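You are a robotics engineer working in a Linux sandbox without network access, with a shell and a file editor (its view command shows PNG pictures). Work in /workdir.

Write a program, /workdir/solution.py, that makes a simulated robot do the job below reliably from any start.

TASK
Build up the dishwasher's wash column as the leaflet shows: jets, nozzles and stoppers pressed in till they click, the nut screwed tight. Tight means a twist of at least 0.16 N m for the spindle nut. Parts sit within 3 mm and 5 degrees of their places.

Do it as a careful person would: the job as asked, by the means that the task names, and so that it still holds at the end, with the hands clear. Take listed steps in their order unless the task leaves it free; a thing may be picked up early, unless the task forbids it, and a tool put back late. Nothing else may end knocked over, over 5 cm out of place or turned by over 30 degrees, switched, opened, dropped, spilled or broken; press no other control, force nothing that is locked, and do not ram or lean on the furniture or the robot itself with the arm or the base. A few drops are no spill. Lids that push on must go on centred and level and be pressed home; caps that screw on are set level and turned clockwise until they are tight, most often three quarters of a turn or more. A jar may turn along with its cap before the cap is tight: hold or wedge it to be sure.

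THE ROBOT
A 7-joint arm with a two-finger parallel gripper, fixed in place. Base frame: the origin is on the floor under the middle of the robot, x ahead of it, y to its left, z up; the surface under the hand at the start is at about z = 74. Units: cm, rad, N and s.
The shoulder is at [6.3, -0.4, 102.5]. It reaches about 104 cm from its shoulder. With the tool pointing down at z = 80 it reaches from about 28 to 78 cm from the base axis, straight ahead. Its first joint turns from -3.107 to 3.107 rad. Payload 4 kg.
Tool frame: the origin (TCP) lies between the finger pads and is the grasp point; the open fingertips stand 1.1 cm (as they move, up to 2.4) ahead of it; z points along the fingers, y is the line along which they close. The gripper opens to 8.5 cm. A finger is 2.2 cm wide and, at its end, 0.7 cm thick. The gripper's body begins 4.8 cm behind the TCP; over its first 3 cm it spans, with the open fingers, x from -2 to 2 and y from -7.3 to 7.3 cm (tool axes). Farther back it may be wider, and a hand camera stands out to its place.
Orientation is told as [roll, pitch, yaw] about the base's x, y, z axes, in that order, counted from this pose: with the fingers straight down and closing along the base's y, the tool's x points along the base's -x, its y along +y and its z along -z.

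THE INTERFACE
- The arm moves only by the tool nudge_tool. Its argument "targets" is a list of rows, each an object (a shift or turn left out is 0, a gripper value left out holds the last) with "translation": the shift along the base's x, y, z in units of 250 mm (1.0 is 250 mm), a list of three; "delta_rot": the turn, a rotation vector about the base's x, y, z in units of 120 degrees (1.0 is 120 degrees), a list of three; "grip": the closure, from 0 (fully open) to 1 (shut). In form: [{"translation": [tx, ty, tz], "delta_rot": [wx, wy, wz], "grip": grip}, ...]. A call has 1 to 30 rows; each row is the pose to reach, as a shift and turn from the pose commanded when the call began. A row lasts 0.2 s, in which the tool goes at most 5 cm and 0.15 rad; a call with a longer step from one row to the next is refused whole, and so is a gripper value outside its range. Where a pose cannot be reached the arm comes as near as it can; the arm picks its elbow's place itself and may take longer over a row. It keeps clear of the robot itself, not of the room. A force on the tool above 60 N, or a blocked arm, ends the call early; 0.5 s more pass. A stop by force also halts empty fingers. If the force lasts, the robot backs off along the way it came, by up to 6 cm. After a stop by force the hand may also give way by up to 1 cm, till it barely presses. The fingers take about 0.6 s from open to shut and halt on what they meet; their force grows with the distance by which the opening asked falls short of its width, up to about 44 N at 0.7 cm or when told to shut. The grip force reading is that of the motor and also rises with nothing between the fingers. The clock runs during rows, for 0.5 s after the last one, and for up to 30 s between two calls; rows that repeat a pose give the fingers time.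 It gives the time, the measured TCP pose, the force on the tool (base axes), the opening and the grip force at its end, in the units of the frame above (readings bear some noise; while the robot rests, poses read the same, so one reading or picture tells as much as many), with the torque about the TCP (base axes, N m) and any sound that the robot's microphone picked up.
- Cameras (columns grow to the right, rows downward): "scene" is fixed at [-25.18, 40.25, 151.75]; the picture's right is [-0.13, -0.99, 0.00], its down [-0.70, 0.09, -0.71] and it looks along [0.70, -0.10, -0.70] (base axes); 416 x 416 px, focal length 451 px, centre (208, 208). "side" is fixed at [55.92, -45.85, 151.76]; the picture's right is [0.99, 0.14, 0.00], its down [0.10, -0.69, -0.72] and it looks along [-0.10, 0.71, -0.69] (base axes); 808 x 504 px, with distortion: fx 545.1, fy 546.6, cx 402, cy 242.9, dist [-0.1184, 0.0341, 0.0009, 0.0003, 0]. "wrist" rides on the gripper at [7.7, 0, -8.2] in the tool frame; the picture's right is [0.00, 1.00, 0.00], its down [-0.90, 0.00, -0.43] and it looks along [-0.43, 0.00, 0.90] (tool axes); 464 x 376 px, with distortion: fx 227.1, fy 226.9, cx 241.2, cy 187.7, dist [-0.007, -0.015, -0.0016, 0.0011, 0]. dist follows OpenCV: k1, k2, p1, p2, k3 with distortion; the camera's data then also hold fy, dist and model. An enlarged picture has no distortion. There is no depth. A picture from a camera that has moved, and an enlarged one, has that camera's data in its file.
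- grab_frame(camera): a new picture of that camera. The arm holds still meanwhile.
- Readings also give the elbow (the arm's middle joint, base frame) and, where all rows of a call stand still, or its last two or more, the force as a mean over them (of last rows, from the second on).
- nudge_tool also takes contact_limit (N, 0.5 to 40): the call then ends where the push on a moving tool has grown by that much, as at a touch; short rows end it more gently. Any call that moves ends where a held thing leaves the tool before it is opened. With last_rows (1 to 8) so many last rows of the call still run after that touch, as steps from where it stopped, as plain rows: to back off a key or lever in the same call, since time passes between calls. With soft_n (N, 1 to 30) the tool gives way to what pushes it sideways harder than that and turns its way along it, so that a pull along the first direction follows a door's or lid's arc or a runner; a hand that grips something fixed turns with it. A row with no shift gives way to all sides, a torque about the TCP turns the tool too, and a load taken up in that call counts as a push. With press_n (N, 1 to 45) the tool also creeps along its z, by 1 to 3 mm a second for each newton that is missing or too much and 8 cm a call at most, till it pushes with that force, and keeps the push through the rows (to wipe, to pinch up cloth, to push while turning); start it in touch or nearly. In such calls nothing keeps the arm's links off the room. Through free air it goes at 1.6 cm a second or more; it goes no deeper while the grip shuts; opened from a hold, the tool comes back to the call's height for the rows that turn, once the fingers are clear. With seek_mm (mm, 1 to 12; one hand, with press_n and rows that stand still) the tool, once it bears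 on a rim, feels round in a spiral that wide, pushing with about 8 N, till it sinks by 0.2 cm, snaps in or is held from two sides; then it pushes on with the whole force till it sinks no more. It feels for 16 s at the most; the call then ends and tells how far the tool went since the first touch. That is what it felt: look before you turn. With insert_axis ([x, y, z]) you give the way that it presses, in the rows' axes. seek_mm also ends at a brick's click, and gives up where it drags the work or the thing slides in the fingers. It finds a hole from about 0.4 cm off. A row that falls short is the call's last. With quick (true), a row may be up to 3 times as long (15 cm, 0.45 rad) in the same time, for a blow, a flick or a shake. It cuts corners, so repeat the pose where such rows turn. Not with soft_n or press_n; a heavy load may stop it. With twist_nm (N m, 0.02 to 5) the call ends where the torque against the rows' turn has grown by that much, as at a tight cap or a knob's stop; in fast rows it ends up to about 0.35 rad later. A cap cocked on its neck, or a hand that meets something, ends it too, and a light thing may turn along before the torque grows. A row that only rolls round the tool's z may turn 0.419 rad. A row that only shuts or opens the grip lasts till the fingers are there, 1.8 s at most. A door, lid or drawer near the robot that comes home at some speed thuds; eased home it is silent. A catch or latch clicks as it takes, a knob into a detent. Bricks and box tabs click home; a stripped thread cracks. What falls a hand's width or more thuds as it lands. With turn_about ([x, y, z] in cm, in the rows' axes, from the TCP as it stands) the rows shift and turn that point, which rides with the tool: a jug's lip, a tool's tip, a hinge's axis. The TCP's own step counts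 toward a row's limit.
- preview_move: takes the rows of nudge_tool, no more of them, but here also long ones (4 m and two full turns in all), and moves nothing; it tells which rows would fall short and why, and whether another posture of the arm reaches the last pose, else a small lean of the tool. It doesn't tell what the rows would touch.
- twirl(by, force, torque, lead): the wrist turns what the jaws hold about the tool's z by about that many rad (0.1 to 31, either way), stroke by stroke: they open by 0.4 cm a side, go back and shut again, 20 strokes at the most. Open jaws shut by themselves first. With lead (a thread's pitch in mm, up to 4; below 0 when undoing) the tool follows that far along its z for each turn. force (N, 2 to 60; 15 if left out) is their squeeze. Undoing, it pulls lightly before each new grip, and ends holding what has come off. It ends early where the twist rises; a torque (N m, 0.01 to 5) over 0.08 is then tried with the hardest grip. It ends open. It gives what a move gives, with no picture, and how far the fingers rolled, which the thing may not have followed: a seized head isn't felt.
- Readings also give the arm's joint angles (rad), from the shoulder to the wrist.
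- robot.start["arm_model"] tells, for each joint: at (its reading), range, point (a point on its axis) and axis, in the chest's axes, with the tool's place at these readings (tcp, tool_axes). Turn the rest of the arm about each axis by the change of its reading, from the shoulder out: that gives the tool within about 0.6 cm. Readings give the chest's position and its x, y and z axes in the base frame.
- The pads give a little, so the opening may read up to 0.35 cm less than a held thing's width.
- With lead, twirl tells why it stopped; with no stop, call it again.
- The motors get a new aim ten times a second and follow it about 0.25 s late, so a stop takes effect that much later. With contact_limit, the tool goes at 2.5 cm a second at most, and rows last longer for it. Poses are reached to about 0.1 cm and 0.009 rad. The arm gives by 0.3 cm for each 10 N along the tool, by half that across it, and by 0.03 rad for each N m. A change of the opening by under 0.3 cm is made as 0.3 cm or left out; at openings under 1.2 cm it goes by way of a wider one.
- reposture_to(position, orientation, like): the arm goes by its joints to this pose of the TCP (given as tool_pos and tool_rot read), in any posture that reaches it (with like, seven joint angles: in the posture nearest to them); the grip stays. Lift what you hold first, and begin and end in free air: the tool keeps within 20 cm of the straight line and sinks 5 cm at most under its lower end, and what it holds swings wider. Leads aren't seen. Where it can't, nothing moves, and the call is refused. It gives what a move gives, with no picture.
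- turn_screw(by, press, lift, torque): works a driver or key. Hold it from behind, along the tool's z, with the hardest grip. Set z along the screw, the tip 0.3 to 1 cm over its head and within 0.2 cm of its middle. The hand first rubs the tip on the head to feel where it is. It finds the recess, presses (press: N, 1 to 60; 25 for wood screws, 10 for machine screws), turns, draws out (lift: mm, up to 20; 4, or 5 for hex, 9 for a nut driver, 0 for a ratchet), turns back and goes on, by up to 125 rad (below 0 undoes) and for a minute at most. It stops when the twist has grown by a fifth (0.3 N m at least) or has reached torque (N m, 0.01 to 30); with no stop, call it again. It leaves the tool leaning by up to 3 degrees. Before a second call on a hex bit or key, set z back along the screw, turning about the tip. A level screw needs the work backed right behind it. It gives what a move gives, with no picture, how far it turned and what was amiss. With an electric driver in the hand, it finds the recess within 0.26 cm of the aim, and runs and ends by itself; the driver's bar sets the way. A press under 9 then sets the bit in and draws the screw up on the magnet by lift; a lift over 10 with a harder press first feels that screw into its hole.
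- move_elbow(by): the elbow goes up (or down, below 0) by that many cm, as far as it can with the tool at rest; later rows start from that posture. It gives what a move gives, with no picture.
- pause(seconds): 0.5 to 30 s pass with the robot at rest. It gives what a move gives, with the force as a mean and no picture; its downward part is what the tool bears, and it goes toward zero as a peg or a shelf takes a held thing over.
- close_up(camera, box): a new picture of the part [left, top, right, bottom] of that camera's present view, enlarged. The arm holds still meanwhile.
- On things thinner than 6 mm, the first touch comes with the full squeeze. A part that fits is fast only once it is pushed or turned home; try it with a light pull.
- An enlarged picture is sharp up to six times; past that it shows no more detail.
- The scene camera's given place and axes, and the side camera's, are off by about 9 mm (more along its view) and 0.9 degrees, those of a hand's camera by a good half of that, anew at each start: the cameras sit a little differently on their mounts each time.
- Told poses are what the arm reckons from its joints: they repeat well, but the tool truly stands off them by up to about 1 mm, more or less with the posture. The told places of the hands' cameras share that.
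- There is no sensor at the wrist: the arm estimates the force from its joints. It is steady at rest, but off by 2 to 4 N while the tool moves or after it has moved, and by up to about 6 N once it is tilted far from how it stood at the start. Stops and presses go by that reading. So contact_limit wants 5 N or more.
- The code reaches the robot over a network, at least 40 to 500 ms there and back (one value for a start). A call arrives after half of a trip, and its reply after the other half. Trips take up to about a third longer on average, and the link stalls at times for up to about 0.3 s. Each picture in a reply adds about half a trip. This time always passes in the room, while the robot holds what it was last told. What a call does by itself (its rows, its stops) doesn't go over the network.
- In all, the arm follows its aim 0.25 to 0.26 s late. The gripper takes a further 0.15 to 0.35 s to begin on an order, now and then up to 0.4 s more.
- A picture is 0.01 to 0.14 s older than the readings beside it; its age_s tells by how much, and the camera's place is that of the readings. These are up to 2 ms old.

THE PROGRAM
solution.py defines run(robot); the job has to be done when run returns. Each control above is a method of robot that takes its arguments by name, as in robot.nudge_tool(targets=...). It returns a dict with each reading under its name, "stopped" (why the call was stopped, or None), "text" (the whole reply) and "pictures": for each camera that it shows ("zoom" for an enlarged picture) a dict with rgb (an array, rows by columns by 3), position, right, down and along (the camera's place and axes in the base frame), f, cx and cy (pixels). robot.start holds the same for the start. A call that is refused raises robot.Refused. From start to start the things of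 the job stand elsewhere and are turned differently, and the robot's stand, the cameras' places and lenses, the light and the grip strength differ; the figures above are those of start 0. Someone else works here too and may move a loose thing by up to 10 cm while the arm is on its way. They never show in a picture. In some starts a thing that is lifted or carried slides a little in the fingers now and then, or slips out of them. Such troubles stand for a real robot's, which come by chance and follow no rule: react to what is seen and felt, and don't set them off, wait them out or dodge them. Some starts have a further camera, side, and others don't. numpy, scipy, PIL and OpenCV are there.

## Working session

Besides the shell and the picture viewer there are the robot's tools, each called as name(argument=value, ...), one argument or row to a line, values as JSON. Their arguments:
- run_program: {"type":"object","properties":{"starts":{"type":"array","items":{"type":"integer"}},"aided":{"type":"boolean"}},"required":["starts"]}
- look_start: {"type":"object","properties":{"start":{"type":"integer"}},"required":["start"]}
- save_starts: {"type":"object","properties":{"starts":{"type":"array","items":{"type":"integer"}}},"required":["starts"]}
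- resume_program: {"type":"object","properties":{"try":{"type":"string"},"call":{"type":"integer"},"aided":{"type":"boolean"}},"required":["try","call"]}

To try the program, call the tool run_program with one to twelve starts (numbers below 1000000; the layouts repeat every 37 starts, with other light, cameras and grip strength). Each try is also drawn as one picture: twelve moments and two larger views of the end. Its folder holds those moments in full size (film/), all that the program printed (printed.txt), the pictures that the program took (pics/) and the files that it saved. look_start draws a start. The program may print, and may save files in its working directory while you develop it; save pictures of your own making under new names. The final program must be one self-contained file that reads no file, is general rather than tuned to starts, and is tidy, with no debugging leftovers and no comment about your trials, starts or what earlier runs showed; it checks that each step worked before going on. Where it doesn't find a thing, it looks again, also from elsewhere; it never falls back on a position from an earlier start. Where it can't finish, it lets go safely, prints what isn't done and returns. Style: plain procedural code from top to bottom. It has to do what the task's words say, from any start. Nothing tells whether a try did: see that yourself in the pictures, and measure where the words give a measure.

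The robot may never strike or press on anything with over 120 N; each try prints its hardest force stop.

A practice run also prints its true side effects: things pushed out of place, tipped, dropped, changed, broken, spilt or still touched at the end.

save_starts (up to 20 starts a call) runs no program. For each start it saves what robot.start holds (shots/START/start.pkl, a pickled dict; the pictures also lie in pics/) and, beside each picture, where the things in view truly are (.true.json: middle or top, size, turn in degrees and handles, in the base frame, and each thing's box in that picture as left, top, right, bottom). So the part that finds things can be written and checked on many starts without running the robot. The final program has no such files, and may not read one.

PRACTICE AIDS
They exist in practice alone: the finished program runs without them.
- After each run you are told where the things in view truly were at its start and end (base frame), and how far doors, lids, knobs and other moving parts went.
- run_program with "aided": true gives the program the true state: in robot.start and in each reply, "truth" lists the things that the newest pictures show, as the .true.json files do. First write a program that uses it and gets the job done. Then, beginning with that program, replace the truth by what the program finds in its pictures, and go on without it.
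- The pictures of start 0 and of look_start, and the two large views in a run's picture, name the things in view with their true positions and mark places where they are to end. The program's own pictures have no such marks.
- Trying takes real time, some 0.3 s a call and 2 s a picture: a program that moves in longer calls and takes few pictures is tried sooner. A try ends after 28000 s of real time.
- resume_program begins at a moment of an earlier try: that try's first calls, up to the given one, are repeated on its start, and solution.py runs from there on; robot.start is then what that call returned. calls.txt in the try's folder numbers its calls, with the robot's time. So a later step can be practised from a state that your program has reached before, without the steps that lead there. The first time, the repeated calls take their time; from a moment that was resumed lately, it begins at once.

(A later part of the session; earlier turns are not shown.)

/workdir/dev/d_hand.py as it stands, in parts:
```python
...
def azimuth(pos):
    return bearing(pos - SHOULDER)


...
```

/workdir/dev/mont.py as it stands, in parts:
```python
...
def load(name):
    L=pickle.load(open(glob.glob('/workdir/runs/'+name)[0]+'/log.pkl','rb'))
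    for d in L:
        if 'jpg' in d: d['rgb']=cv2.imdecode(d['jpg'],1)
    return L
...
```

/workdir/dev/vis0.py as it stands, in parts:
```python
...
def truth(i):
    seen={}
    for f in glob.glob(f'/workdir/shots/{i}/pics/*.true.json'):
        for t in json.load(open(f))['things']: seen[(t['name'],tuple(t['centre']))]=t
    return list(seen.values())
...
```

```bash
cd /workdir/dev; cat z_exp.py bx.sh lib.py mos.py base.py e2.py mont.py; ls ../runs; ls ../runs/004_start0 ../runs/004_start0/pics | head -80
```

```text
# ---- experiment scaffolding
import pickle, traceback
LOG = []
OUT = []
np.set_printoptions(precision=2, suppress=True, linewidth=200)
def say(*a):
    OUT.append(' '.join(str(x) for x in a))
def brief(tag, r=None):
    r = r or state['reply']
    extra = {k: v for k, v in r.items() if 'joints allow' not in k and 'stopped in' not in k and k not in ('stopped','text','t','tool_pos','tool_rot','force','ft_torque','width','grip_force','joint angles','elbow','truth','pictures','chest position','chest axes','arm_model')}
    say(tag, 't', r['t'], 'p', r['tool_pos'], 'rot', r['tool_rot'], 'F', r['force'], 'T', r['ft_torque'], 'w', r['width'], r['grip_force'], 'stop', (r['stopped'] or '')[:60], extra or '')
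def keep(tag, v):
    d = {k: x for k, x in v.items() if k not in ('smooth', 'rgb') and not isinstance(k, tuple)}
    d.update(tag=tag, p=state['pos'], R=state['rot'], width=state['width'], jpg=cv2.imencode('.jpg', v['rgb'], [1, 95])[1])
    LOG.append(d)
    return v
def shot(tag, point, span):
    return keep(tag, picture_of(np.array(point, float), span))
def fixed_shot(tag, point, span, cam='side'):
    c = state[cam]
    q = np.array(point, float) - c['position']
    z = q @ c['along']
    u = np.array([c['cx'] + c['f'] * (q @ c['right']) / z, c['cy'] + c['f'] * (q @ c['down']) / z])
    size = np.array(c['rgb'].shape[1::-1], float)
    half = size / 2 * max(span * c['f'] / z / size[0], 1 / 6)
    u = np.clip(u, half, size - half)
    aim = state['aim']
    r = act('close_up', camera=cam, box=np.r_[u - half, u + half].tolist())
    state['aim'] = aim
    return keep(tag, r['pictures']['zoom'])
def things(cam='scene'):
    aim = state['aim']
    r = act('grab_frame', camera=cam)
    state['aim'] = aim
    t = r['truth']
    return t['things'] if isinstance(t, dict) else t
def tell(names, T=None):
    for t in T or things():
        if any(n in t['name'] for n in names): say('   TRUE', t['name'], t['centre'], t['yaw'], t['tilt'])
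def begin(robot):
    state.update({'robot': robot, 'camera error': np.zeros(6)})
    take_readings(robot.start)
    aim = state['aim']
    for cam in ('wrist', 'scene', 'side'):
        try:
            state[cam] = act('grab_frame', camera=cam)['pictures'][cam]
        except robot.Refused:
            pass
    note_lens(state['wrist'])
def run(robot):
    try:
        begin(robot)
        experiment(robot)
    except Exception:
        say(traceback.format_exc()); print(traceback.format_exc()[-600:])
    pickle.dump(LOG, open('log.pkl', 'wb'))
    open('out.txt', 'w').write('\n'.join(OUT) + '\n')
def over(p, rot, z=98, width=None):
    here = state['aim'][0]
    if here[2] < z - 0.5: move([here[0], here[1], z])
    move([p[0], p[1], z], rot, width)
#!/bin/bash
cd /workdir; cat dev/[a-y]_*.py dev/z_exp.py dev/$1 > solution.py; python3 -c "import ast;ast.parse(open('solution.py').read())"
import glob
for f in sorted(glob.glob('/workdir/dev/[a-y]_*.py')): exec(compile(open(f).read(),f,'exec'))
from mont import mont, load
from vis0 import truth, grid
np.set_printoptions(precision=3,suppress=True,linewidth=170)
def old_view(d):
    state.update(pos=d['p'],rot=d['R'],width=d['width']); return as_view(d)
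def draw(v,m,s=2,im=None,col=(255,0,255)):
    if im is None: im=cv2.resize(v['rgb'],None,fx=s,fy=s,interpolation=cv2.INTER_CUBIC)
    for u in project(v,m[:,:3]):
        if np.abs(u).max()<5000: cv2.circle(im,tuple(int(round(x)) for x in ((u+0.5)*s-0.5)*16),14,col,-1,cv2.LINE_AA,4)
    return im
from lib import *
def mosaic(s, ppc=8, z=74.4, tags=('inner','outer')):
    L = load(f'004_start{s}'); e = np.load(f'/workdir/dev/err{s}.npy'); state['camera error'] = e[:6]
    c = e[6:9]; az = azimuth(c)
    A, B = np.meshgrid(np.arange(-62, 62, 1/ppc), np.arange(-36, 36, 1/ppc))
    yaw = np.round((az)/(np.pi/4))*np.pi/4
    P = np.r_[c[:2], z] - A[..., None]*flat(yaw+np.pi/2) - B[..., None]*flat(yaw)
    out = np.zeros(P.shape, np.uint8); best = np.full(P.shape[:2], 1e9)
    for d in L:
        if not any(t in d['tag'] for t in tags): continue
        v = old_view(d); uv = project(v, P)
        cost = np.linalg.norm((P - v['pos'])[..., :2], axis=-1) + 1e9*(~in_picture(v, uv, 1) | behind_fingers(v, P.reshape(-1,3)).reshape(P.shape[:2]))
        m = cost < best; out[m] = sample(v['rgb'], uv)[m]; best[m] = cost[m]
    return out
if __name__ == '__main__':
    mont([mosaic(s) for s in (0,3,4,6,12,19)], 2, labels=[0,3,4,6,12,19])
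import numpy as np, cv2, pickle, time
from scipy.spatial.transform import Rotation as Rot
R0 = np.diag([-1., 1., -1.])
S = {}
LOG = []
def note(r):
    if 'tool_pos' in r:
        S['r'] = r
        S['p'] = np.array(r['tool_pos'], float)
        S['R'] = Rot.from_euler('xyz', r['tool_rot']).as_matrix() @ R0
    return r
def init(robot):
    S['robot'] = robot
    note(robot.start)
def call(name, **kw):
    return note(getattr(S['robot'], name)(**kw))
def orient(yaw, lean=0.):
    return Rot.from_euler('z', yaw).as_matrix() @ Rot.from_euler('y', lean).as_matrix() @ R0
def brief(r, tag=''):
    print(tag, 't', r['t'], 'p', r['tool_pos'], 'rot', r['tool_rot'], 'F', r['force'], 'T', r['ft_torque'], 'w', r['width'], r['grip_force'], 'stop', r['stopped'], {k: v for k, v in r.items() if 'sound' in k or 'hear' in k})
def move(p=None, R=None, grip=None, step=4.0, turn=0.14, hold=0, **kw):
    p = S['p'] if p is None else np.array(p, float)
    R = S['R'] if R is None else R
    d = p - S['p']
    w = Rot.from_matrix(R @ S['R'].T).as_rotvec()
    n = max(1, int(np.ceil(max(np.linalg.norm(d) / step, np.linalg.norm(w) / turn))))
    fr = list(np.arange(1, n + 1) / n) + [1.] * hold
    done = 0.
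    while fr:
        rows = []
        for f in fr[:30]:
            row = {'translation': list(d * (f - done) / 25), 'delta_rot': list(w * (f - done) / np.radians(120))}
            if grip is not None: row['grip'] = grip
            rows.append(row)
        r = call('nudge_tool', targets=rows, **kw)
        done = fr[:30][-1]; fr = fr[30:]
        if r['stopped']: break
    return r
def grip(g, n=1):
    return call('nudge_tool', targets=[{'grip': g}] * n)
def keep(tag, pic):
    d = dict(pic); d['tag'] = tag; d['p'] = S['p']; d['R'] = S['R']; d['width'] = S['r']['width']; d['q'] = S['r']['joint angles']
    LOG.append(d)
    return d
def frame(cam='wrist', tag=''):
    return keep(tag, call('grab_frame', camera=cam)['pictures'][cam])
def proj(pic, P):
    P = np.asarray(P, float) - pic['position']
    z = P @ pic['along']
    return np.stack([pic['cx'] + pic['f'] * (P @ pic['right']) / z, pic['cy'] + pic['f'] * (P @ pic['down']) / z], -1)
def wrist_now():
    w = S['w0']
    return dict(position=S['p'] + S['R'] @ w['t'], right=S['R'] @ w['M'][:, 0], down=S['R'] @ w['M'][:, 1], along=S['R'] @ w['M'][:, 2], f=w['f'], cx=w['cx'], cy=w['cy'], size=w['size'])
def setup(robot):
    init(robot)
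    pics = robot.start.get('pictures', {})
    w = pics['wrist'] if 'wrist' in pics else frame()
    S['w0'] = dict(t=S['R'].T @ (w['position'] - S['p']), M=S['R'].T @ np.stack([w['right'], w['down'], w['along']], 1), f=w['f'], cx=w['cx'], cy=w['cy'], size=w['rgb'].shape[1::-1])
    for c in ('scene', 'side'):
        if c in pics: S[c] = dict(pics[c], size=pics[c]['rgb'].shape[1::-1])
def zoom(P, z=6., cam='wrist', tag=''):
    c = wrist_now() if cam == 'wrist' else S[cam]
    u, v = proj(c, P)
    W, H = c['size']
    a, b = W / z / 2, H / z / 2
    u = np.clip(u, a, W - a); v = np.clip(v, b, H - b)
    r = call('close_up', camera=cam, box=[float(u - a), float(v - b), float(u + a), float(v + b)])
    return keep(tag, r['pictures']['zoom'])
def dump():
    pickle.dump([{k: v for k, v in d.items()} for d in LOG], open('log.pkl', 'wb'))
AX = np.array([6., 0.])
def wrap(a): return (a + np.pi) % (2 * np.pi) - np.pi
def azim(p): return np.arctan2(p[1] - AX[1], p[0] - AX[0])
def att(h, lean=0.): return orient(h + np.pi, lean)
def heading(R): return np.arctan2(R[0, 1], -R[1, 1])
def leanof(R):
    h = heading(R); return np.arctan2(R[0, 2] * np.cos(h) + R[1, 2] * np.sin(h), -R[2, 2])
def rows_to(path, grip=None, **kw):
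    p0, Ra = S['p'], S['R']
    while path:
        rows = []
        for p, R in path[:30]:
            w = Rot.from_matrix(R @ Ra.T).as_rotvec()
            if rows and np.linalg.norm(w) > 2.8: break
            rows.append({'translation': list((p - p0) / 25), 'delta_rot': list(w / np.radians(120))})
            if grip is not None: rows[-1]['grip'] = grip
        r = call('nudge_tool', targets=rows, **kw)
        p0, Ra = path[len(rows) - 1]; path = path[len(rows):]
        if r['stopped']: break
    return r
def go(p, h, lean=0., grip=None):
    p = np.array(p, float); p0 = S['p']
    a0, a1 = azim(p0), azim(p)
    h0 = a0 + wrap(heading(S['R']) - a0); h1 = a1 + wrap(h - a1); l0 = leanof(S['R'])
    n = int(max(np.linalg.norm(p - p0) / 4, np.hypot(h1 - h0, lean - l0) / 0.13)) + 1
    return rows_to([(p0 + f * (p - p0), att(h0 + f * (h1 - h0), l0 + f * (lean - l0))) for f in np.arange(1, n + 1) / n], grip)
def polar(r, a, z): return np.array([AX[0] + r * np.cos(a), AX[1] + r * np.sin(a), z])
CAM = np.array([7.7, 0, -8.2])
def cam_to(c, h, lean=0.): return go(np.array(c, float) - att(h, lean) @ CAM, h, lean)
def rpy(R): return [float(v) for v in Rot.from_matrix(R @ R0).as_euler('xyz')]
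def run(robot):
    setup(robot)
    T=robot.start['truth']
    sc=S['scene']; aim=sc['position']+sc['along']*(74-sc['position'][2])/sc['along'][2]; a0=azim(aim)
    move(S['p']+[0,0,112-S['p'][2]])
    lean=np.radians(14)
    for k,a in enumerate(a0+np.radians(np.linspace(52,-52,8))):
        h=a-np.pi/2
        if k==0:
            p=polar(58,a,119)-att(h,lean)@CAM
            r=call('reposture_to',position=[float(v) for v in p],orientation=rpy(att(h,lean)),like=[float(a),0.6,0,1.1,0,1.4,-1.57])
            brief(r); print(r['joint angles'])
        r=cam_to(polar(58,a,119),h,lean); print(r['joint angles'], r['stopped'])
        frame(tag='wide')
        zoom(polar(42,a-0.08,74),2.1,tag='inner'); zoom(polar(78,a-0.04,74),2.1,tag='outer')
    c=np.array([t for t in T if t['name']=='wash column'][0]['centre']); c[2]=0; az=azim(c)
    go(c+[0,0,108],az-2.4)
    for h in [-2.4,-0.8,0.8,2.4]:
        r=go(c+[0,0,99]-att(az+h)[:,0]*3,az+h); print(r['joint angles'], r['stopped'])
        zoom(c+[0,0,78],2.0,tag='cal'); zoom(c+[0,0,88.3],6,tag='spindle')
    for h,l in [(1.57,0.6),(1.57,-0.25),(-1.57,-0.25),(-1.57,0.6)]:
        R=att(az+h,l)
        r=go(c+[0,0,79]-R[:,2]*22-R[:,0]*3,az+h,l); print(r['joint angles'], r['stopped'])
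        zoom(c+[0,0,79],2.0,tag='cal')
    go(c+[0,0,100],az-1.57); p=polar(np.hypot(*(c[:2]-AX))-12,az,92); go(p+[0,0,8],az-1.57); go(p,az-1.57)
    for g in [0,0.5,0.8]:
        r=grip(g,3); print(r['width'])
        w=r['width']
        if g<0.7:
            for s in (-1,1): zoom(S['p']+S['R']@[0.5,s*(w/2+0.3),1.0],4,tag='tip')
        else: zoom(S['p']+S['R']@[0.5,0,1.5],4,tag='tip')
    # accuracy
    rng=np.random.default_rng(0)
    R=att(az-1.57)
    for k in range(4):
        q=p+rng.uniform(-3,3,3)
        for j in range(4):
            r=move(q,R,hold=k%2*2); print(k,j,(S['p']-q).round(2),Rot.from_matrix(S['R']@R.T).as_rotvec().round(3),r['force'])
    for j in range(5):
        r=call('nudge_tool',targets=[{}]); print('still',(S['p']-q).round(2))
    for j in range(6):
        r=call('nudge_tool',targets=[{'translation':[0.02/25,0,0]}]); print('dx',(S['p']-q).round(2))
    for j in range(6):
        r=call('nudge_tool',targets=[{'translation':[0,0,-0.3/25]}]); print('dz',(S['p']-q).round(2))
    print(r['joint angles'],r['elbow']); r=call('move_elbow',by=20); print(r['text'])
    dump()
import sys,pickle,cv2,numpy as np,glob
def mont(ims,cols,out='/workdir/m.png',labels=None,scale=1):
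    ims=[cv2.resize(i,None,fx=scale,fy=scale,interpolation=cv2.INTER_AREA if scale<1 else cv2.INTER_CUBIC) if scale!=1 else i for i in ims]
    h=max(i.shape[0] for i in ims); w=max(i.shape[1] for i in ims)
    rows=(len(ims)+cols-1)//cols
    M=np.zeros((h*rows,w*cols,3),np.uint8)
    for k,i in enumerate(ims):
        if i.ndim==2: i=np.dstack([i]*3)
        i=np.ascontiguousarray(i).copy()
        if labels: cv2.putText(i,str(labels[k]),(3,14),0,0.5,(0,0,0),3); cv2.putText(i,str(labels[k]),(3,14),0,0.5,(255,255,0),1)
        M[k//cols*h:k//cols*h+i.shape[0],k%cols*w:k%cols*w+i.shape[1]]=i
    cv2.imwrite(out,M[:,:,::-1])
def load(name):
    L=pickle.load(open(glob.glob('/workdir/runs/'+name)[0]+'/log.pkl','rb'))
    for d in L:
        if 'jpg' in d: d['rgb']=cv2.imdecode(d['jpg'],1)
    return L
if __name__=='__main__':
    L=load(sys.argv[1])
    a=sys.argv[2]
    idx=eval(a) if a[0] in '[r' and a[:4] in ('rang',) or a[0]=='[' else [i for i,d in enumerate(L) if any(x in d['tag'] for x in a.split(','))]
    cols=int(sys.argv[3]) if len(sys.argv)>3 else 4
    sc=float(sys.argv[4]) if len(sys.argv)>4 else 1
    mont([L[i]['rgb'] for i in idx],cols,sys.argv[5] if len(sys.argv)>5 else '/workdir/m.png',[f"{i} {L[i]['tag']}" for i in idx],sc)
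002_start0
003_start0
004_start0
004_start12
004_start19
004_start3
004_start4
004_start6
005_start0
006_start0
007_start0
008_start0
009_start0
../runs/004_start0:
calls.txt
film
film.png
log.pkl
pics
printed.txt
solution.py

../runs/004_start0/pics:
000_scene.json
000_scene.png
000_side.json
000_side.png
000_wrist.json
000_wrist.png
005_wrist.json
005_wrist.png
006_zoom.json
006_zoom.png
007_zoom.json
007_zoom.png
009_wrist.json
009_wrist.png
010_zoom.json
010_zoom.png
011_zoom.json
011_zoom.png
014_wrist.json
014_wrist.png
015_zoom.json
015_zoom.png
016_zoom.json
016_zoom.png
018_wrist.json
018_wrist.png
019_zoom.json
019_zoom.png
020_zoom.json
020_zoom.png
022_wrist.json
022_wrist.png
023_zoom.json
023_zoom.png
025_zoom.json
025_zoom.png
027_wrist.json
027_wrist.png
028_zoom.json
028_zoom.png
029_zoom.json
029_zoom.png
031_wrist.json
031_wrist.png
032_zoom.json
032_zoom.png
033_zoom.json
033_zoom.png
036_wrist.json
036_wrist.png
037_zoom.json
037_zoom.png
038_zoom.json
038_zoom.png
042_zoom.json
042_zoom.png
043_zoom.json
043_zoom.png
045_zoom.json
045_zoom.png
046_zoom.json
046_zoom.png
049_zoom.json
049_zoom.png
050_zoom.json
050_zoom.png
052_zoom.json
052_zoom.png
053_zoom.json
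053_zoom.png
```

View /workdir/start0/pics/000_scene.png

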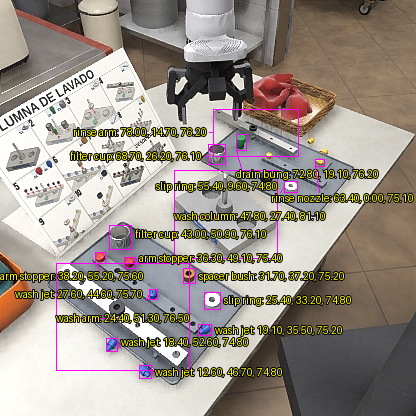

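View /workdir/start0/pics/000_side.png

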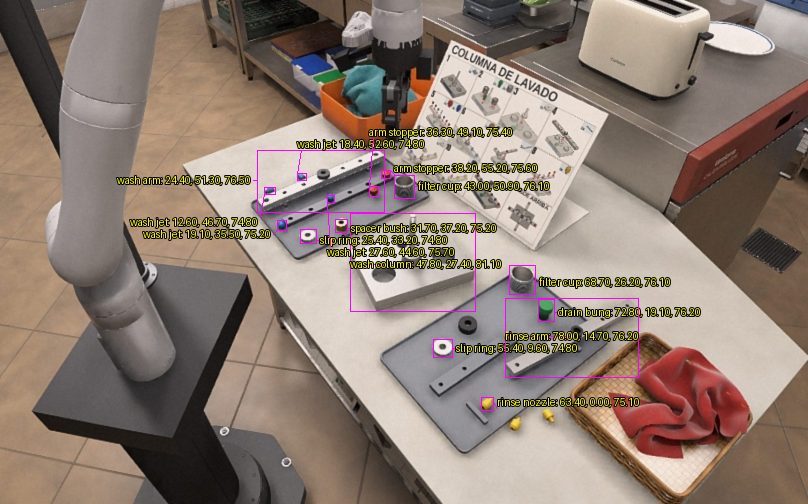

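```bash
cd /workdir/dev; python3 mos.py; cat vis0.py | head -30; cat ../shots/3/*scene.true.json | head -c 1500; ls ../shots/3 ../shots/3/pics
```

```text
import numpy as np, cv2, json, glob, re
from scipy.spatial.transform import Rotation as Rot
from scipy.optimize import least_squares
from mont import mont, load
def axes(v): return np.stack([v['right'],v['down'],v['along']],1)
def fixed(v,d):
    M=axes(v); u,_,w=np.linalg.svd(M); M=u@w
    M2=M@Rot.from_rotvec(d[3:]).as_matrix()
    return dict(v,position=v['position']+M@d[:3],right=M2[:,0],down=M2[:,1],along=M2[:,2])
def project(v,P):
    Q=(np.asarray(P,float)-v['position'])@axes(v)
    x,y=Q[...,0]/Q[...,2],Q[...,1]/Q[...,2]
    if 'dist' in v:
        k1,k2,p1,p2,k3=v['dist']; r=np.minimum(x*x+y*y,2.5); s=1+k1*r+k2*r*r+k3*r**3
        x,y=x*s+2*p1*x*y+p2*(r+2*x*x),y*s+p1*(r+2*y*y)+2*p2*x*y
    return np.stack([v['cx']+v['f']*x-0.5,v['cy']+v.get('fy',v['f'])*y-0.5],-1)
def sample(img,uv):
    uv=uv.astype(np.float32)
    return cv2.remap(img,uv[...,0],uv[...,1],cv2.INTER_LINEAR)
def ortho(v,c,yaw,half,ppc):
    a=np.arange(-half[0],half[0],1/ppc); b=np.arange(-half[1],half[1],1/ppc)
    A,B=np.meshgrid(a,-b)
    P=np.array(c)+A[...,None]*[np.cos(yaw),np.sin(yaw),0]+B[...,None]*[-np.sin(yaw),np.cos(yaw),0]
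    return sample(v['rgb'],project(v,P))
def truth(i):
    seen={}
    for f in glob.glob(f'/workdir/shots/{i}/pics/*.true.json'):
        for t in json.load(open(f))['things']: seen[(t['name'],tuple(t['centre']))]=t
    return list(seen.values())
def grid(im,ppc,step=1):
../shots/3:
pics
start.pkl

../shots/3/pics:
000_scene.json
000_scene.png
000_scene.true.json
000_side.json
000_side.png
000_side.true.json
000_wrist.json
000_wrist.png
000_wrist.true.jsoncat: '../shots/3/*scene.true.json': No such file or directory
```

View /workdir/m.png

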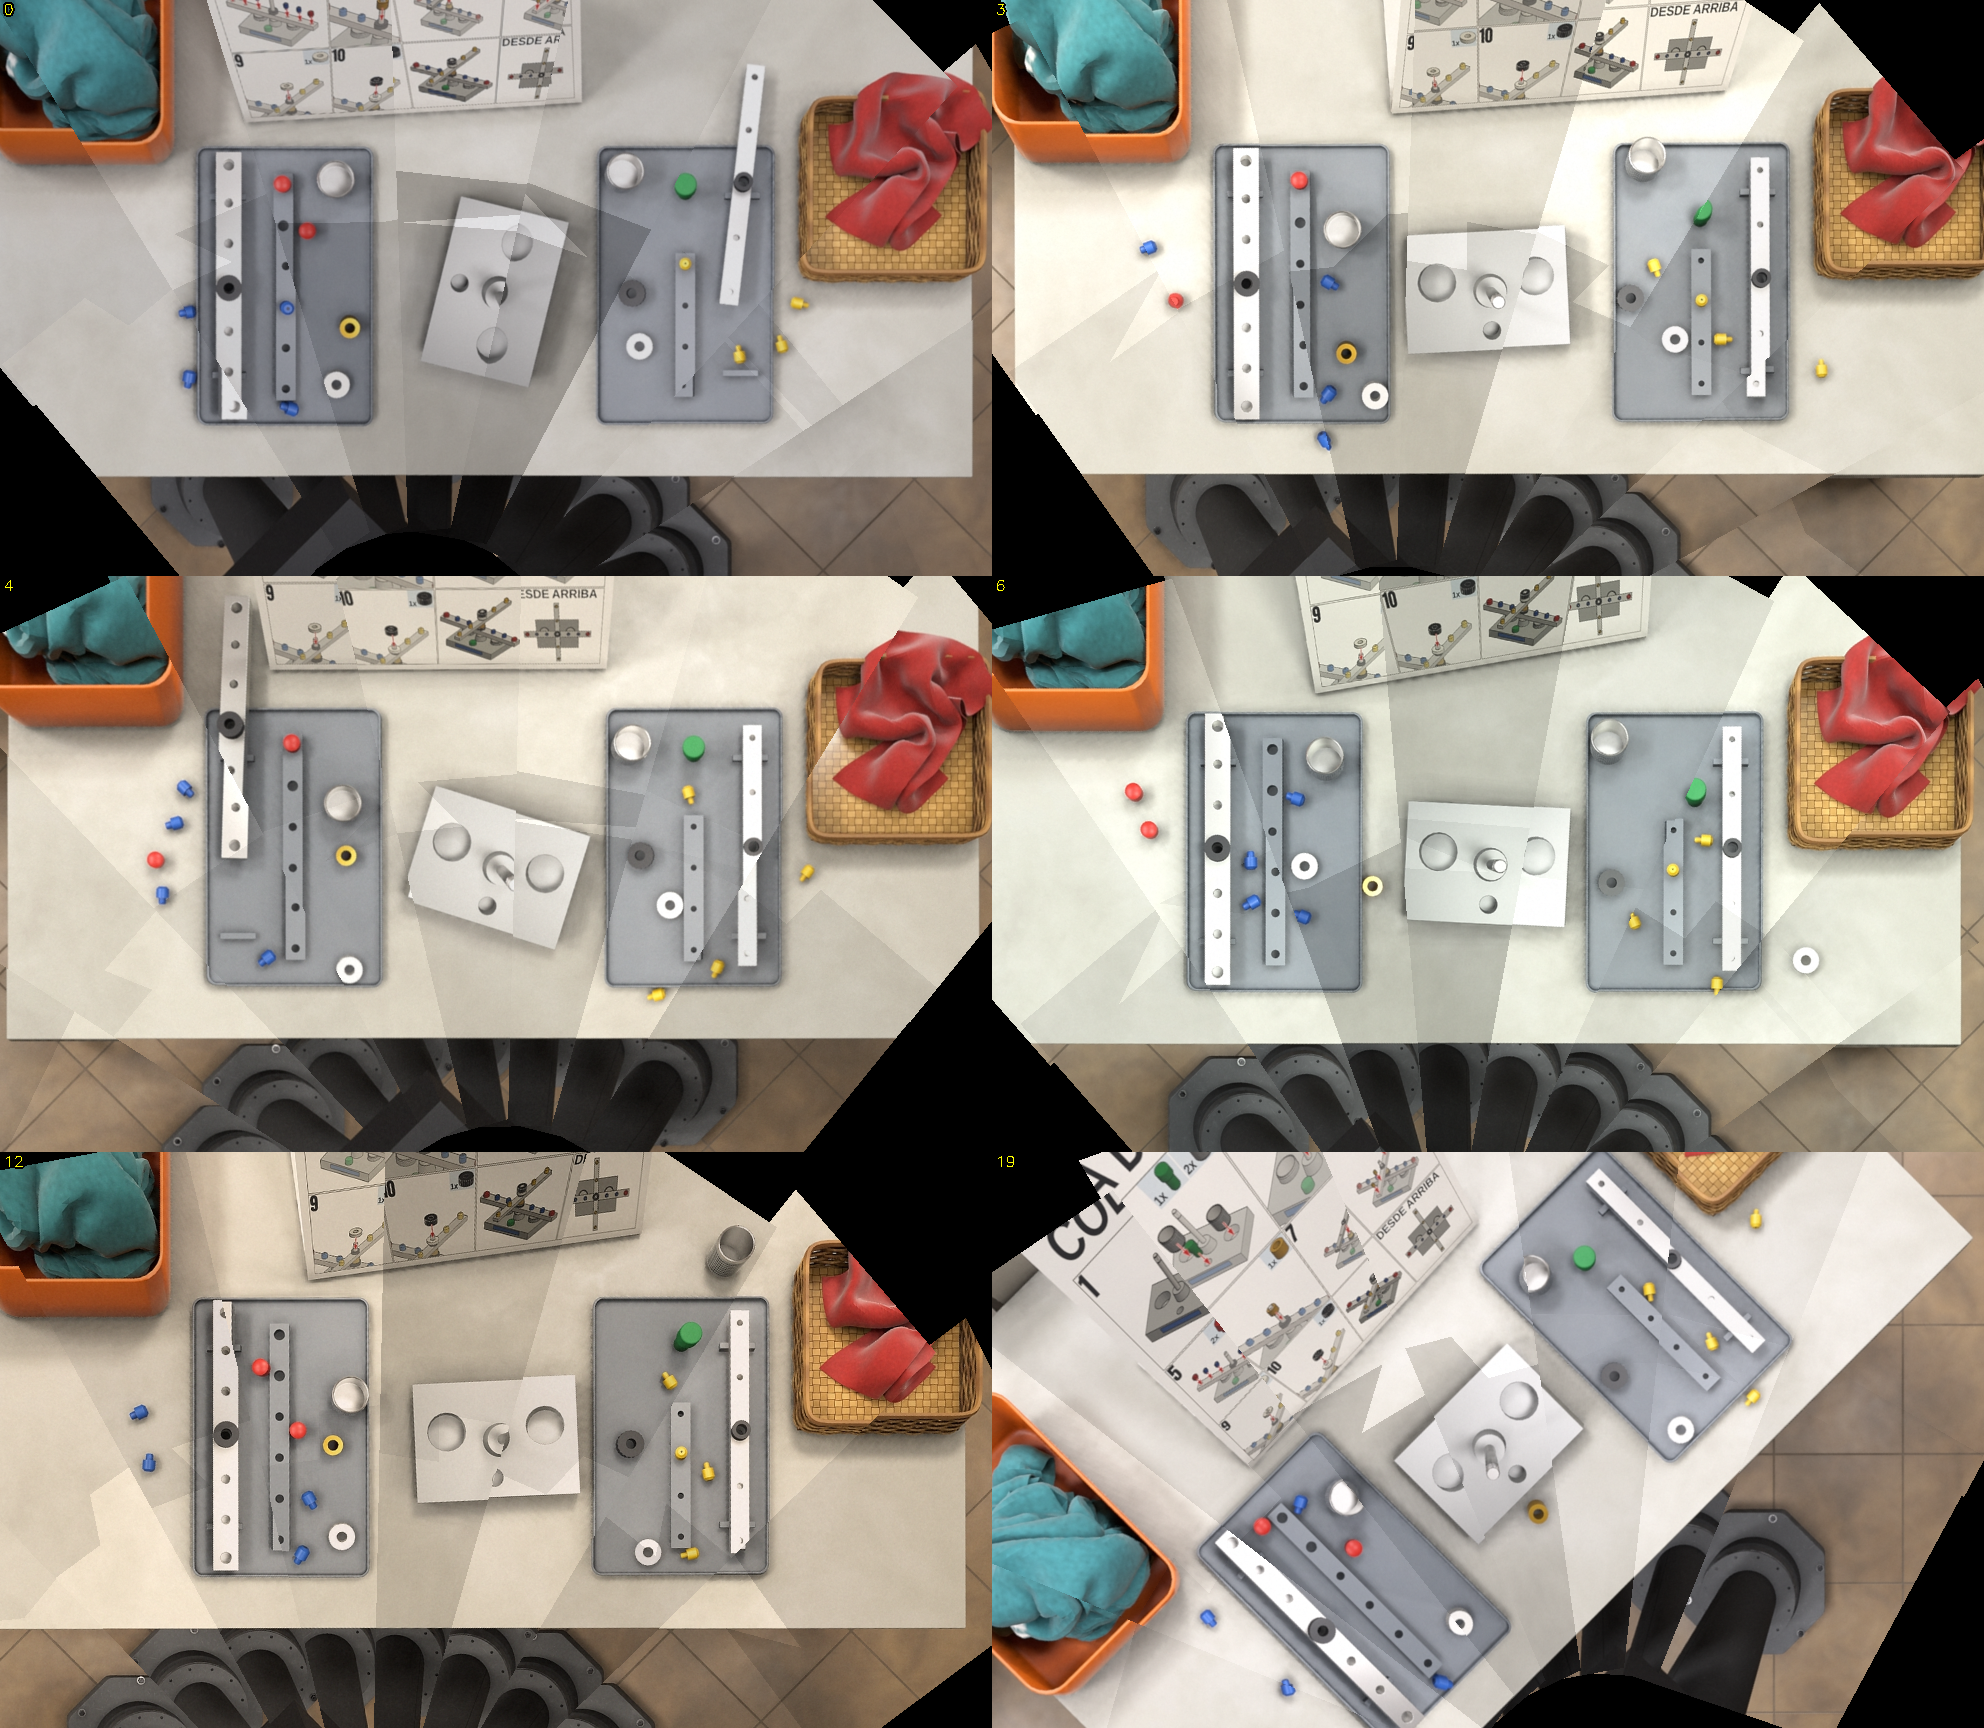

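```bash
cd /workdir/dev; cat > t9.py <<'EOF'
from lib import *
import pickle, json
for s in range(20):
    T=truth(s); c=[t for t in T if t['name']=='wash column'][0]
    st=pickle.load(open(f'/workdir/shots/{s}/start.pkl','rb'))
    sc=st['pictures']['scene']; aim=sc['position']+sc['along']*(74-sc['position'][2])/sc['along'][2]
    cc=np.array(c['centre'])
    print(s,'col r %.0f az %.0f yaw %s'%(np.hypot(cc[0]-6,cc[1]),np.degrees(azimuth(cc)),c['yaw']),'sceneaim',aim[:2].round(0),'col',cc[:2],'tool',st['tool_pos'],list(st['pictures']))
    print('    ',' '.join('%s(%.0f,%.0f|%.1f,t%s)'%(t['name'].split()[-1][:4],np.hypot(t['centre'][0]-6,t['centre'][1]),np.degrees(azimuth(np.array(t['centre']))-azimuth(cc)),t['centre'][2],t.get('tilt')) for t in sorted(T,key=lambda t:t['name']) if t['name']!='wash column'))
EOF
python3 t9.py; python3 -c "
import json;d=json.load(open('/workdir/shots/3/pics/000_scene.true.json'));print(d.keys());print(d['things'][:2]); print({k:v for k,v in d.items() if k!='things'})"
```

```text
0 col r 50 az 33 yaw -149.0 sceneaim [52. 30.] col [47.8 27.4] tool [44.42, 31.33, 104.91] ['scene', 'wrist', 'side']
     stop(58,25|75.4,t0) stop(64,26|75.6,t0) bung(69,-17|76.2,t0) cup(63,21|76.1,t0) cup(68,-11|76.1,t0) arm(73,-22|76.2,t2) nozz(57,-33|75.1,t90) ring(38,26|74.8,t0) ring(50,-22|74.8,t0) bush(45,22|75.2,t0) arm(54,37|76.5,t0) jet(47,49|74.8,t90) jet(38,37|75.2,t90) jet(50,31|75.7,t0) jet(54,43|74.8,t90)
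1 col r 45 az 25 yaw -126.0 sceneaim [46. 37.] col [47.3 18.9] tool [22.12, 37.87, 109.73] ['scene', 'wrist', 'side']
     stop(58,32|75.6,t0) stop(63,33|75.4,t0) bung(69,-16|76.2,t0) cup(64,24|76.1,t0) cup(72,-8|76.1,t0) arm(72,-22|76.1,t6) nozz(54,-29|75.1,t90) ring(38,28|74.8,t0) ring(56,-19|74.8,t0) bush(43,29|75.2,t0) arm(52,41|76.5,t0) jet(36,40|75.2,t90) jet(32,41|74.8,t90) jet(64,47|74.8,t90) jet(62,43|74.8,t90)
2 col r 60 az 41 yaw 58.0 sceneaim [46. 43.] col [50.6 39.4] tool [30.41, 41.7, 99.83] ['scene', 'wrist', 'side']
     stop(77,32|75.0,t180) stop(75,20|75.6,t0) bung(74,-19|76.2,t0) cup(64,15|76.1,t0) cup(68,-15|76.1,t0) arm(69,-28|76.2,t0) nozz(60,-27|75.1,t90) ring(58,21|74.8,t0) ring(61,-30|74.8,t0) bush(57,11|74.8,t0) arm(66,29|76.5,t0) jet(49,26|75.2,t90) jet(46,33|74.8,t90) jet(69,39|74.8,t90) jet(71,32|74.8,t90)
3 col r 55 az 32 yaw -42.0 sceneaim [57. 27.] col [52.5 29.3] tool [44.01, -13.25, 109.16] ['scene', 'wrist', 'side']
     stop(59,40|75.0,t180) stop(68,22|75.6,t0) bung(73,-19|76.2,t0) cup(61,18|76.1,t0) cup(76,-12|76.1,t0) arm(71,-27|76.2,t0) nozz(69,-38|74.7,t90) ring(41,16|74.8,t0) ring(59,-24|74.8,t0) bush(46,20|75.2,t0) arm(57,31|76.5,t0) jet(41,24|75.2,t90) jet(36,26|74.8,t90) jet(66,40|74.8,t90) jet(55,21|75.2,t90)
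4 col r 52 az 46 yaw -62.0 sceneaim [32. 42.] col [42.2 37.5] tool [25.18, 38.49, 103.4] ['scene', 'wrist', 'side']
     stop(68,38|75.0,t0) stop(72,20|75.6,t0) bung(70,-21|76.2,t0) cup(63,18|76.1,t0) cup(68,-14|76.1,t0) arm(62,-31|76.2,t0) nozz(48,-35|75.1,t90) ring(44,25|74.8,t0) ring(52,-25|74.8,t0) bush(57,19|75.2,t0) arm(76,25|76.4,t2) jet(64,40|74.8,t90) jet(50,35|75.2,t90) jet(70,35|74.8,t90) jet(73,32|74.8,t90)
5 col r 56 az 32 yaw -44.0 sceneaim [47. 33.] col [53.8 29.6] tool [25.03, 41.27, 101.76] ['scene', 'wrist', 'side']
     stop(63,42|75.0,t0) stop(58,28|75.4,t0) bung(76,-17|76.2,t0) cup(82,27|75.7,t0) cup(68,-13|76.1,t0) arm(71,-27|76.2,t0) nozz(55,-32|75.2,t95) ring(43,18|74.8,t0) ring(53,-24|74.8,t0) bush(56,18|75.2,t0) arm(55,35|76.4,t0) jet(43,25|75.2,t90) jet(48,23|75.2,t90) jet(53,26|75.7,t0) jet(61,21|75.2,t90)
6 col r 58 az 39 yaw -48.0 sceneaim [59. 36.] col [50.8 36.9] tool [45.38, 27.33, 104.13] ['scene', 'wrist', 'side']
     stop(77,36|75.0,t0) stop(72,36|75.0,t0) bung(73,-20|76.2,t0) cup(72,17|76.1,t0) cup(75,-10|76.1,t0) arm(69,-26|76.2,t0) nozz(56,-20|75.1,t90) ring(60,22|74.8,t0) ring(64,-39|74.4,t0) bush(56,15|74.8,t0) arm(66,31|76.5,t0) jet(54,24|75.2,t90) jet(58,30|75.2,t90) jet(63,28|75.2,t90) jet(68,21|75.2,t90)
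7 col r 54 az 34 yaw -38.0 sceneaim [53. 33.] col [51.  30.4] tool [42.72, 11.09, 106.11] ['scene', 'wrist', 'side']
     stop(63,28|75.4,t0) stop(69,25|75.6,t0) bung(74,-16|76.2,t0) cup(65,19|76.1,t0) cup(74,-10|76.1,t0) arm(68,-26|76.2,t0) nozz(57,-22|75.1,t90) ring(45,20|74.8,t0) ring(50,-25|74.8,t0) bush(55,14|74.8,t0) arm(59,34|76.5,t0) jet(55,31|75.5,t137) jet(52,44|74.8,t90) jet(54,25|75.2,t90) jet(70,35|74.8,t90)
8 col r 48 az 40 yaw 145.0 sceneaim [52. 32.] col [42.7 30.8] tool [21.59, 40.58, 107.46] ['scene', 'wrist', 'side']
     stop(64,28|75.4,t90) stop(72,24|75.4,t0) bung(69,-22|76.2,t0) cup(67,18|76.1,t0) cup(68,-14|76.1,t0) arm(65,-28|76.2,t0) nozz(59,-28|75.1,t90) ring(47,24|74.8,t0) ring(48,-23|74.8,t0) bush(55,21|75.2,t0) arm(61,32|76.5,t0) jet(46,48|74.8,t90) jet(43,29|75.2,t90) jet(67,36|75.1,t180) jet(66,40|74.8,t90)
9 col r 45 az 40 yaw -85.0 sceneaim [46. 27.] col [40.9 28.9] tool [54.34, -0.21, 100.56] ['scene', 'wrist', 'side']
     stop(67,40|75.0,t0) stop(71,37|75.0,t0) bung(61,-22|76.2,t0) cup(57,21|76.1,t0) cup(65,-13|76.1,t0) arm(61,-31|76.2,t0) nozz(47,-39|75.1,t90) ring(38,30|74.8,t0) ring(48,-26|74.8,t0) bush(45,26|75.2,t0) arm(57,35|76.5,t0) jet(52,46|75.1,t136) jet(32,36|74.8,t90) jet(60,26|75.7,t0) jet(57,31|75.2,t90)
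10 col r 55 az 31 yaw 12.0 sceneaim [60. 26.] col [53.3 28.2] tool [51.57, 16.44, 99.69] ['scene', 'wrist', 'side']
     stop(66,39|75.0,t0) stop(73,23|75.6,t0) bung(78,-14|76.2,t0) cup(70,18|76.1,t0) cup(72,-11|76.1,t0) arm(75,-23|76.2,t0) nozz(63,-16|75.1,t90) ring(47,17|74.8,t0) ring(56,-21|74.8,t0) bush(61,18|75.2,t0) arm(62,31|76.5,t0) jet(52,22|75.2,t90) jet(42,33|74.8,t90) jet(71,36|74.8,t90) jet(63,25|75.7,t0)
11 col r 58 az 41 yaw 87.0 sceneaim [52. 36.] col [49.3 38.3] tool [45.28, 8.06, 109.33] ['scene', 'wrist', 'side']
     stop(62,26|75.4,t0) stop(71,37|75.0,t0) bung(72,-20|76.2,t0) cup(67,15|76.1,t0) cup(72,-13|76.1,t0) arm(69,-28|76.2,t0) nozz(54,-32|75.1,t90) ring(51,21|74.8,t0) ring(50,-23|74.8,t0) bush(60,16|75.2,t0) arm(66,29|76.5,t0) jet(51,28|75.7,t0) jet(58,27|75.2,t90) jet(66,25|75.2,t90) jet(63,20|75.2,t90)
12 col r 61 az 30 yaw -43.0 sceneaim [56. 47.] col [58.7 30.5] tool [25.36, 38.49, 103.11] ['scene', 'wrist', 'side']
     stop(69,26|75.5,t9) stop(61,23|75.4,t0) bung(81,-14|76.2,t0) cup(64,17|76.1,t0) cup(93,-14|75.7,t0) arm(75,-23|76.2,t0) nozz(69,-23|75.1,t90) ring(47,19|74.8,t0) ring(57,-23|74.8,t0) bush(58,20|75.2,t0) arm(62,32|76.5,t0) jet(52,23|75.2,t90) jet(46,26|75.2,t90) jet(63,41|74.8,t90) jet(69,40|74.8,t90)
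13 col r 52 az 30 yaw -45.0 sceneaim [46. 19.] col [51.3 25.8] tool [29.56, 35.23, 102.27] ['scene', 'wrist', 'side']
     stop(58,47|75.0,t0) stop(64,24|75.4,t0) bung(73,-16|76.2,t0) cup(54,21|76.1,t0) cup(68,-13|76.1,t0) arm(67,-28|76.2,t0) nozz(59,-31|75.1,t90) ring(38,23|74.8,t0) ring(49,-28|74.8,t0) bush(40,8|74.8,t0) arm(52,36|76.5,t0) jet(37,28|75.2,t90) jet(43,47|75.1,t123) jet(62,44|74.8,t90) jet(56,41|74.8,t90)
14 col r 47 az 41 yaw -146.0 sceneaim [55. 34.] col [41.7 31.3] tool [25.03, 38.55, 106.14] ['scene', 'wrist', 'side']
     stop(55,23|75.4,t0) stop(69,35|75.0,t0) bung(72,-20|76.2,t0) cup(67,17|76.1,t0) cup(66,-15|76.1,t0) arm(65,-30|76.2,t0) nozz(48,-33|75.1,t90) ring(44,25|74.8,t0) ring(66,-39|74.4,t0) bush(47,19|75.2,t0) arm(61,31|76.5,t0) jet(56,40|74.8,t90) jet(51,28|75.7,t0) jet(62,20|75.2,t90) jet(66,40|74.8,t90)
15 col r 43 az 33 yaw 120.0 sceneaim [43. 29.] col [41.9 23.6] tool [18.35, 42.14, 104.64] ['scene', 'wrist', 'side']
     stop(59,28|75.6,t0) stop(66,38|75.0,t0) bung(64,-19|76.2,t0) cup(63,22|76.1,t0) cup(62,-13|76.1,t0) arm(64,-28|76.2,t0) nozz(46,-33|75.2,t98) ring(38,26|74.8,t0) ring(46,-24|74.8,t0) bush(44,22|75.2,t0) arm(54,37|76.5,t0) jet(39,31|75.2,t90) jet(37,46|74.8,t90) jet(57,47|74.8,t90) jet(52,26|75.2,t90)
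16 col r 52 az 40 yaw -48.0 sceneaim [50. 41.] col [45.8 33.4] tool [55.32, -7.85, 99.17] ['scene', 'wrist', 'side']
     stop(71,24|75.5,t9) stop(66,37|75.0,t0) bung(70,-18|76.2,t0) cup(64,21|76.1,t0) cup(64,-15|76.1,t0) arm(65,-28|76.2,t0) nozz(53,-33|75.1,t90) ring(42,27|74.8,t0) ring(48,-23|74.8,t0) bush(55,21|75.2,t0) arm(61,32|76.5,t0) jet(42,38|74.8,t90) jet(50,34|75.2,t90) jet(72,39|74.8,t90) jet(58,24|75.2,t90)
17 col r 47 az 45 yaw 15.0 sceneaim [35. 44.] col [39.2 33.6] tool [6.43, 45.54, 101.38] ['scene', 'wrist', 'side']
     stop(60,29|75.4,t0) stop(72,32|75.0,t0) bung(65,-24|76.2,t0) cup(61,17|76.1,t0) cup(59,-16|76.1,t0) arm(58,-32|76.2,t0) nozz(38,-29|75.1,t90) ring(51,27|74.8,t0) ring(41,-25|74.8,t0) bush(48,20|75.2,t0) arm(59,34|76.5,t0) jet(43,32|75.2,t90) jet(55,44|74.8,t90) jet(56,31|75.2,t90) jet(68,36|74.8,t90)
18 col r 56 az 43 yaw -50.0 sceneaim [49. 33.] col [47.2 38.4] tool [42.61, 17.24, 102.25] ['scene', 'wrist', 'side']
     stop(69,36|75.0,t0) stop(65,18|75.4,t0) bung(74,-23|76.2,t0) cup(61,14|76.1,t0) cup(68,-16|76.1,t0) arm(70,-32|76.0,t0) nozz(68,-39|74.7,t90) ring(45,21|74.8,t0) ring(49,-25|74.8,t0) bush(45,11|74.8,t0) arm(61,29|76.5,t0) jet(41,39|74.8,t90) jet(38,32|74.8,t90) jet(69,17|75.2,t90) jet(64,36|74.8,t90)
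19 col r 49 az -28 yaw -90.0 sceneaim [ 58. -20.] col [ 49.5 -23. ] tool [43.96, -31.9, 105.03] ['scene', 'wrist', 'side']
     stop(46,26|75.4,t0) stop(56,32|75.4,t0) bung(69,-15|76.2,t0) cup(52,22|76.1,t0) cup(68,-10|76.1,t0) arm(70,-24|76.2,t0) nozz(56,-37|74.7,t90) ring(31,19|74.8,t0) ring(50,-28|74.8,t0) bush(39,-5|74.8,t0) arm(43,40|76.5,t0) jet(43,51|74.8,t90) jet(27,33|75.2,t90) jet(55,27|75.2,t90) jet(55,46|74.8,t90)
dict_keys(['time_s', 'things'])
[{'name': 'wash column', 'centre': [52.5, 29.3, 81.1], 'size': [20.0, 14.0, 14.3], 'yaw': -42.0, 'tilt': 0, 'foot_top_z': [74.0, 88.3], 'box': [153, 140, 243, 225]}, {'name': 'filter cup', 'centre': [44.7, 47.3, 76.1], 'size': [4.3, 4.3, 3.4], 'yaw': 165.0, 'tilt': 0, 'foot_top_z': [74.4, 77.8], 'box': [179, 112, 196, 132]}]
{'time_s': 0.0}
```

```bash
cd /workdir/dev; python3 mont.py 004_start12 "range(3,15)" 3 0.7; python3 - <<'EOF'
import pickle, numpy as np
for s in (0,1,5,12,19):
    st=pickle.load(open(f'/workdir/shots/{s}/start.pkl','rb'))
    print(s, st['chest position'], [ (j['point'],j['range']) for j in st['arm_model']['joints']][:2] if 'joints' in st['arm_model'] else st['arm_model'], st['pictures']['wrist']['f'], st['pictures']['wrist']['rgb'].shape)
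print(st['arm_model']); print(st.keys()); print(st['pictures']['wrist']['right'], st['pictures']['wrist']['position'])
EOF
grep -h -i preview ../runs/*/calls.txt | head -3
```

```text
0 [0.01, 0.01, 102.48] {'at': [0.66375, 0.45379, -0.0281, 1.25978, 0.01274, 1.42698, 2.45166], 'range': [[-3.05433, 3.05433], [-2.19911, 2.19911], [-3.05433, 3.05433], [0.03491, 2.53073], [-3.05433, 3.05433], [-2.04204, 2.04204], [-3.05433, 3.05433]], 'point': [[6.0, 0.0, -12.84], [6.33, -0.42, 0.0], [13.99, 4.76, 18.91], [20.85, 10.93, 37.83], [36.34, 24.57, 34.87], [44.41, 31.26, 33.37], [44.42, 31.29, 16.62]], 'axis': [[0.0, 0.0, 1.0], [-0.6161, 0.7876, 0.0], [-0.3453, -0.2701, -0.8988], [-0.6358, 0.7718, 0.0123], [-0.7629, -0.6307, 0.142], [-0.6372, 0.7707, -0.0002], [-0.0012, -0.0007, 1.0]], 'slides': [False, False, False, False, False, False, False], 'tcp': [44.44, 31.3, 2.42], 'tool_axes': [[-1.0, -0.0009, -0.0012], [-0.0009, 1.0, 0.0007], [0.0012, 0.0007, -1.0]]} 227.1 (376, 464, 3)
1 [-0.01, -0.0, 102.5] {'at': [1.15436, 0.23667, -0.01344, 1.42157, 0.00314, 1.4837, 1.97432], 'range': [[-3.05433, 3.05433], [-2.19911, 2.19911], [-3.05433, 3.05433], [0.03491, 2.53073], [-3.05433, 3.05433], [-2.04204, 2.04204], [-3.05433, 3.05433]], 'point': [[6.0, 0.0, -12.84], [6.49, -0.22, 0.0], [9.07, 4.03, 20.45], [10.48, 8.79, 40.91], [18.04, 28.14, 39.09], [22.16, 37.86, 38.17], [22.14, 37.86, 21.42]], 'axis': [[0.0, 0.0, 1.0], [-0.9146, 0.4045, 0.0], [-0.0948, -0.2144, -0.9721], [-0.9197, 0.3925, 0.0031], [-0.3908, -0.9163, 0.0872], [-0.9198, 0.3923, 0.0001], [0.0001, 0.0002, 1.0]], 'slides': [False, False, False, False, False, False, False], 'tcp': [22.14, 37.86, 7.22], 'tool_axes': [[-1.0, -0.0004, 0.0001], [-0.0004, 1.0, -0.0002], [-0.0001, -0.0002, -1.0]]} 227.1 (376, 464, 3)
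5 [-0.0, -0.01, 102.48] {'at': [1.13167, 0.37228, -0.00559, 1.48702, 0.00192, 1.28247, 2.00469], 'range': [[-3.05433, 3.05433], [-2.19911, 2.19911], [-3.05433, 3.05433], [0.03491, 2.53073], [-3.05433, 3.05433], [-2.04204, 2.04204], [-3.05433, 3.05433]], 'point': [[6.0, 0.0, -12.84], [6.49, -0.23, 0.0], [10.32, 6.43, 19.6], [12.99, 13.62, 39.2], [20.81, 32.02, 33.27], [25.05, 41.25, 30.25], [25.04, 41.25, 13.51]], 'axis': [[0.0, 0.0, 1.0], [-0.9051, 0.4252, 0.0], [-0.1547, -0.3292, -0.9315], [-0.9073, 0.4205, 0.002], [-0.4026, -0.8701, 0.2845], [-0.9075, 0.42, 0.0001], [0.0002, 0.0, 1.0]], 'slides': [False, False, False, False, False, False, False], 'tcp': [25.03, 41.25, -0.7], 'tool_axes': [[-1.0, -0.0004, 0.0002], [-0.0004, 1.0, 0.0], [-0.0002, 0.0, -1.0]]} 227.1 (376, 464, 3)
12 [0.01, -0.0, 102.48] {'at': [1.10043, 0.31032, -0.0014, 1.53397, 0.00052, 1.29783, 2.04046], 'range': [[-3.05433, 3.05433], [-2.19911, 2.19911], [-3.05433, 3.05433], [0.03491, 2.53073], [-3.05433, 3.05433], [-2.04204, 2.04204], [-3.05433, 3.05433]], 'point': [[6.0, 0.0, -12.84], [6.48, -0.24, 0.0], [9.96, 5.19, 20.03], [12.3, 11.21, 40.07], [20.8, 29.4, 34.44], [25.4, 38.5, 31.58], [25.38, 38.51, 14.84]], 'axis': [[0.0, 0.0, 1.0], [-0.8914, 0.4533, 0.0], [-0.1384, -0.2721, -0.9523], [-0.892, 0.452, 0.0004], [-0.4351, -0.8589, 0.27], [-0.8921, 0.4519, 0.0], [0.0001, 0.0003, 1.0]], 'slides': [False, False, False, False, False, False, False], 'tcp': [25.38, 38.5, 0.63], 'tool_axes': [[-1.0, -0.0008, 0.0001], [-0.0008, 1.0, -0.0003], [-0.0001, -0.0003, -1.0]]} 227.1 (376, 464, 3)
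19 [0.02, 0.01, 102.48] {'at': [-0.48991, 0.4585, 0.34994, 1.26659, -0.15237, 1.44042, -2.31553], 'range': [[-3.05433, 3.05433], [-2.19911, 2.19911], [-3.05433, 3.05433], [0.03491, 2.53073], [-3.05433, 3.05433], [-2.04204, 2.04204], [-3.05433, 3.05433]], 'point': [[6.0, 0.0, -12.84], [5.75, -0.47, 0.0], [13.66, -5.42, 18.87], [22.33, -9.36, 37.63], [36.8, -24.13, 34.87], [43.93, -31.84, 33.51], [43.95, -31.87, 16.77]], 'axis': [[0.0, 0.0, 1.0], [0.4706, 0.8823, 0.0], [-0.3905, 0.2083, -0.8967], [0.7134, 0.6842, -0.1518], [-0.6722, 0.7293, 0.128], [0.7352, 0.6779, -0.0013], [-0.0004, 0.0023, 1.0]], 'slides': [False, False, False, False, False, False, False], 'tcp': [43.96, -31.9, 2.56], 'tool_axes': [[-1.0, -0.0001, -0.0004], [-0.0001, 1.0, -0.0023], [0.0004, -0.0023, -1.0]]} 227.1 (376, 464, 3)
{'at': [-0.48991, 0.4585, 0.34994, 1.26659, -0.15237, 1.44042, -2.31553], 'range': [[-3.05433, 3.05433], [-2.19911, 2.19911], [-3.05433, 3.05433], [0.03491, 2.53073], [-3.05433, 3.05433], [-2.04204, 2.04204], [-3.05433, 3.05433]], 'point': [[6.0, 0.0, -12.84], [5.75, -0.47, 0.0], [13.66, -5.42, 18.87], [22.33, -9.36, 37.63], [36.8, -24.13, 34.87], [43.93, -31.84, 33.51], [43.95, -31.87, 16.77]], 'axis': [[0.0, 0.0, 1.0], [0.4706, 0.8823, 0.0], [-0.3905, 0.2083, -0.8967], [0.7134, 0.6842, -0.1518], [-0.6722, 0.7293, 0.128], [0.7352, 0.6779, -0.0013], [-0.0004, 0.0023, 1.0]], 'slides': [False, False, False, False, False, False, False], 'tcp': [43.96, -31.9, 2.56], 'tool_axes': [[-1.0, -0.0001, -0.0004], [-0.0001, 1.0, -0.0023], [0.0004, -0.0023, -1.0]]}
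dict_keys(['stopped', 'text', 't', 'tool_pos', 'tool_rot', 'force', 'ft_torque', 'width', 'grip_force', 'joint angles', 'elbow', 'chest position', 'chest axes', 'pictures', 'arm_model'])
[ 5.0e-04  1.0e+00 -1.8e-03] [ 36.28 -31.79 113.26]
```

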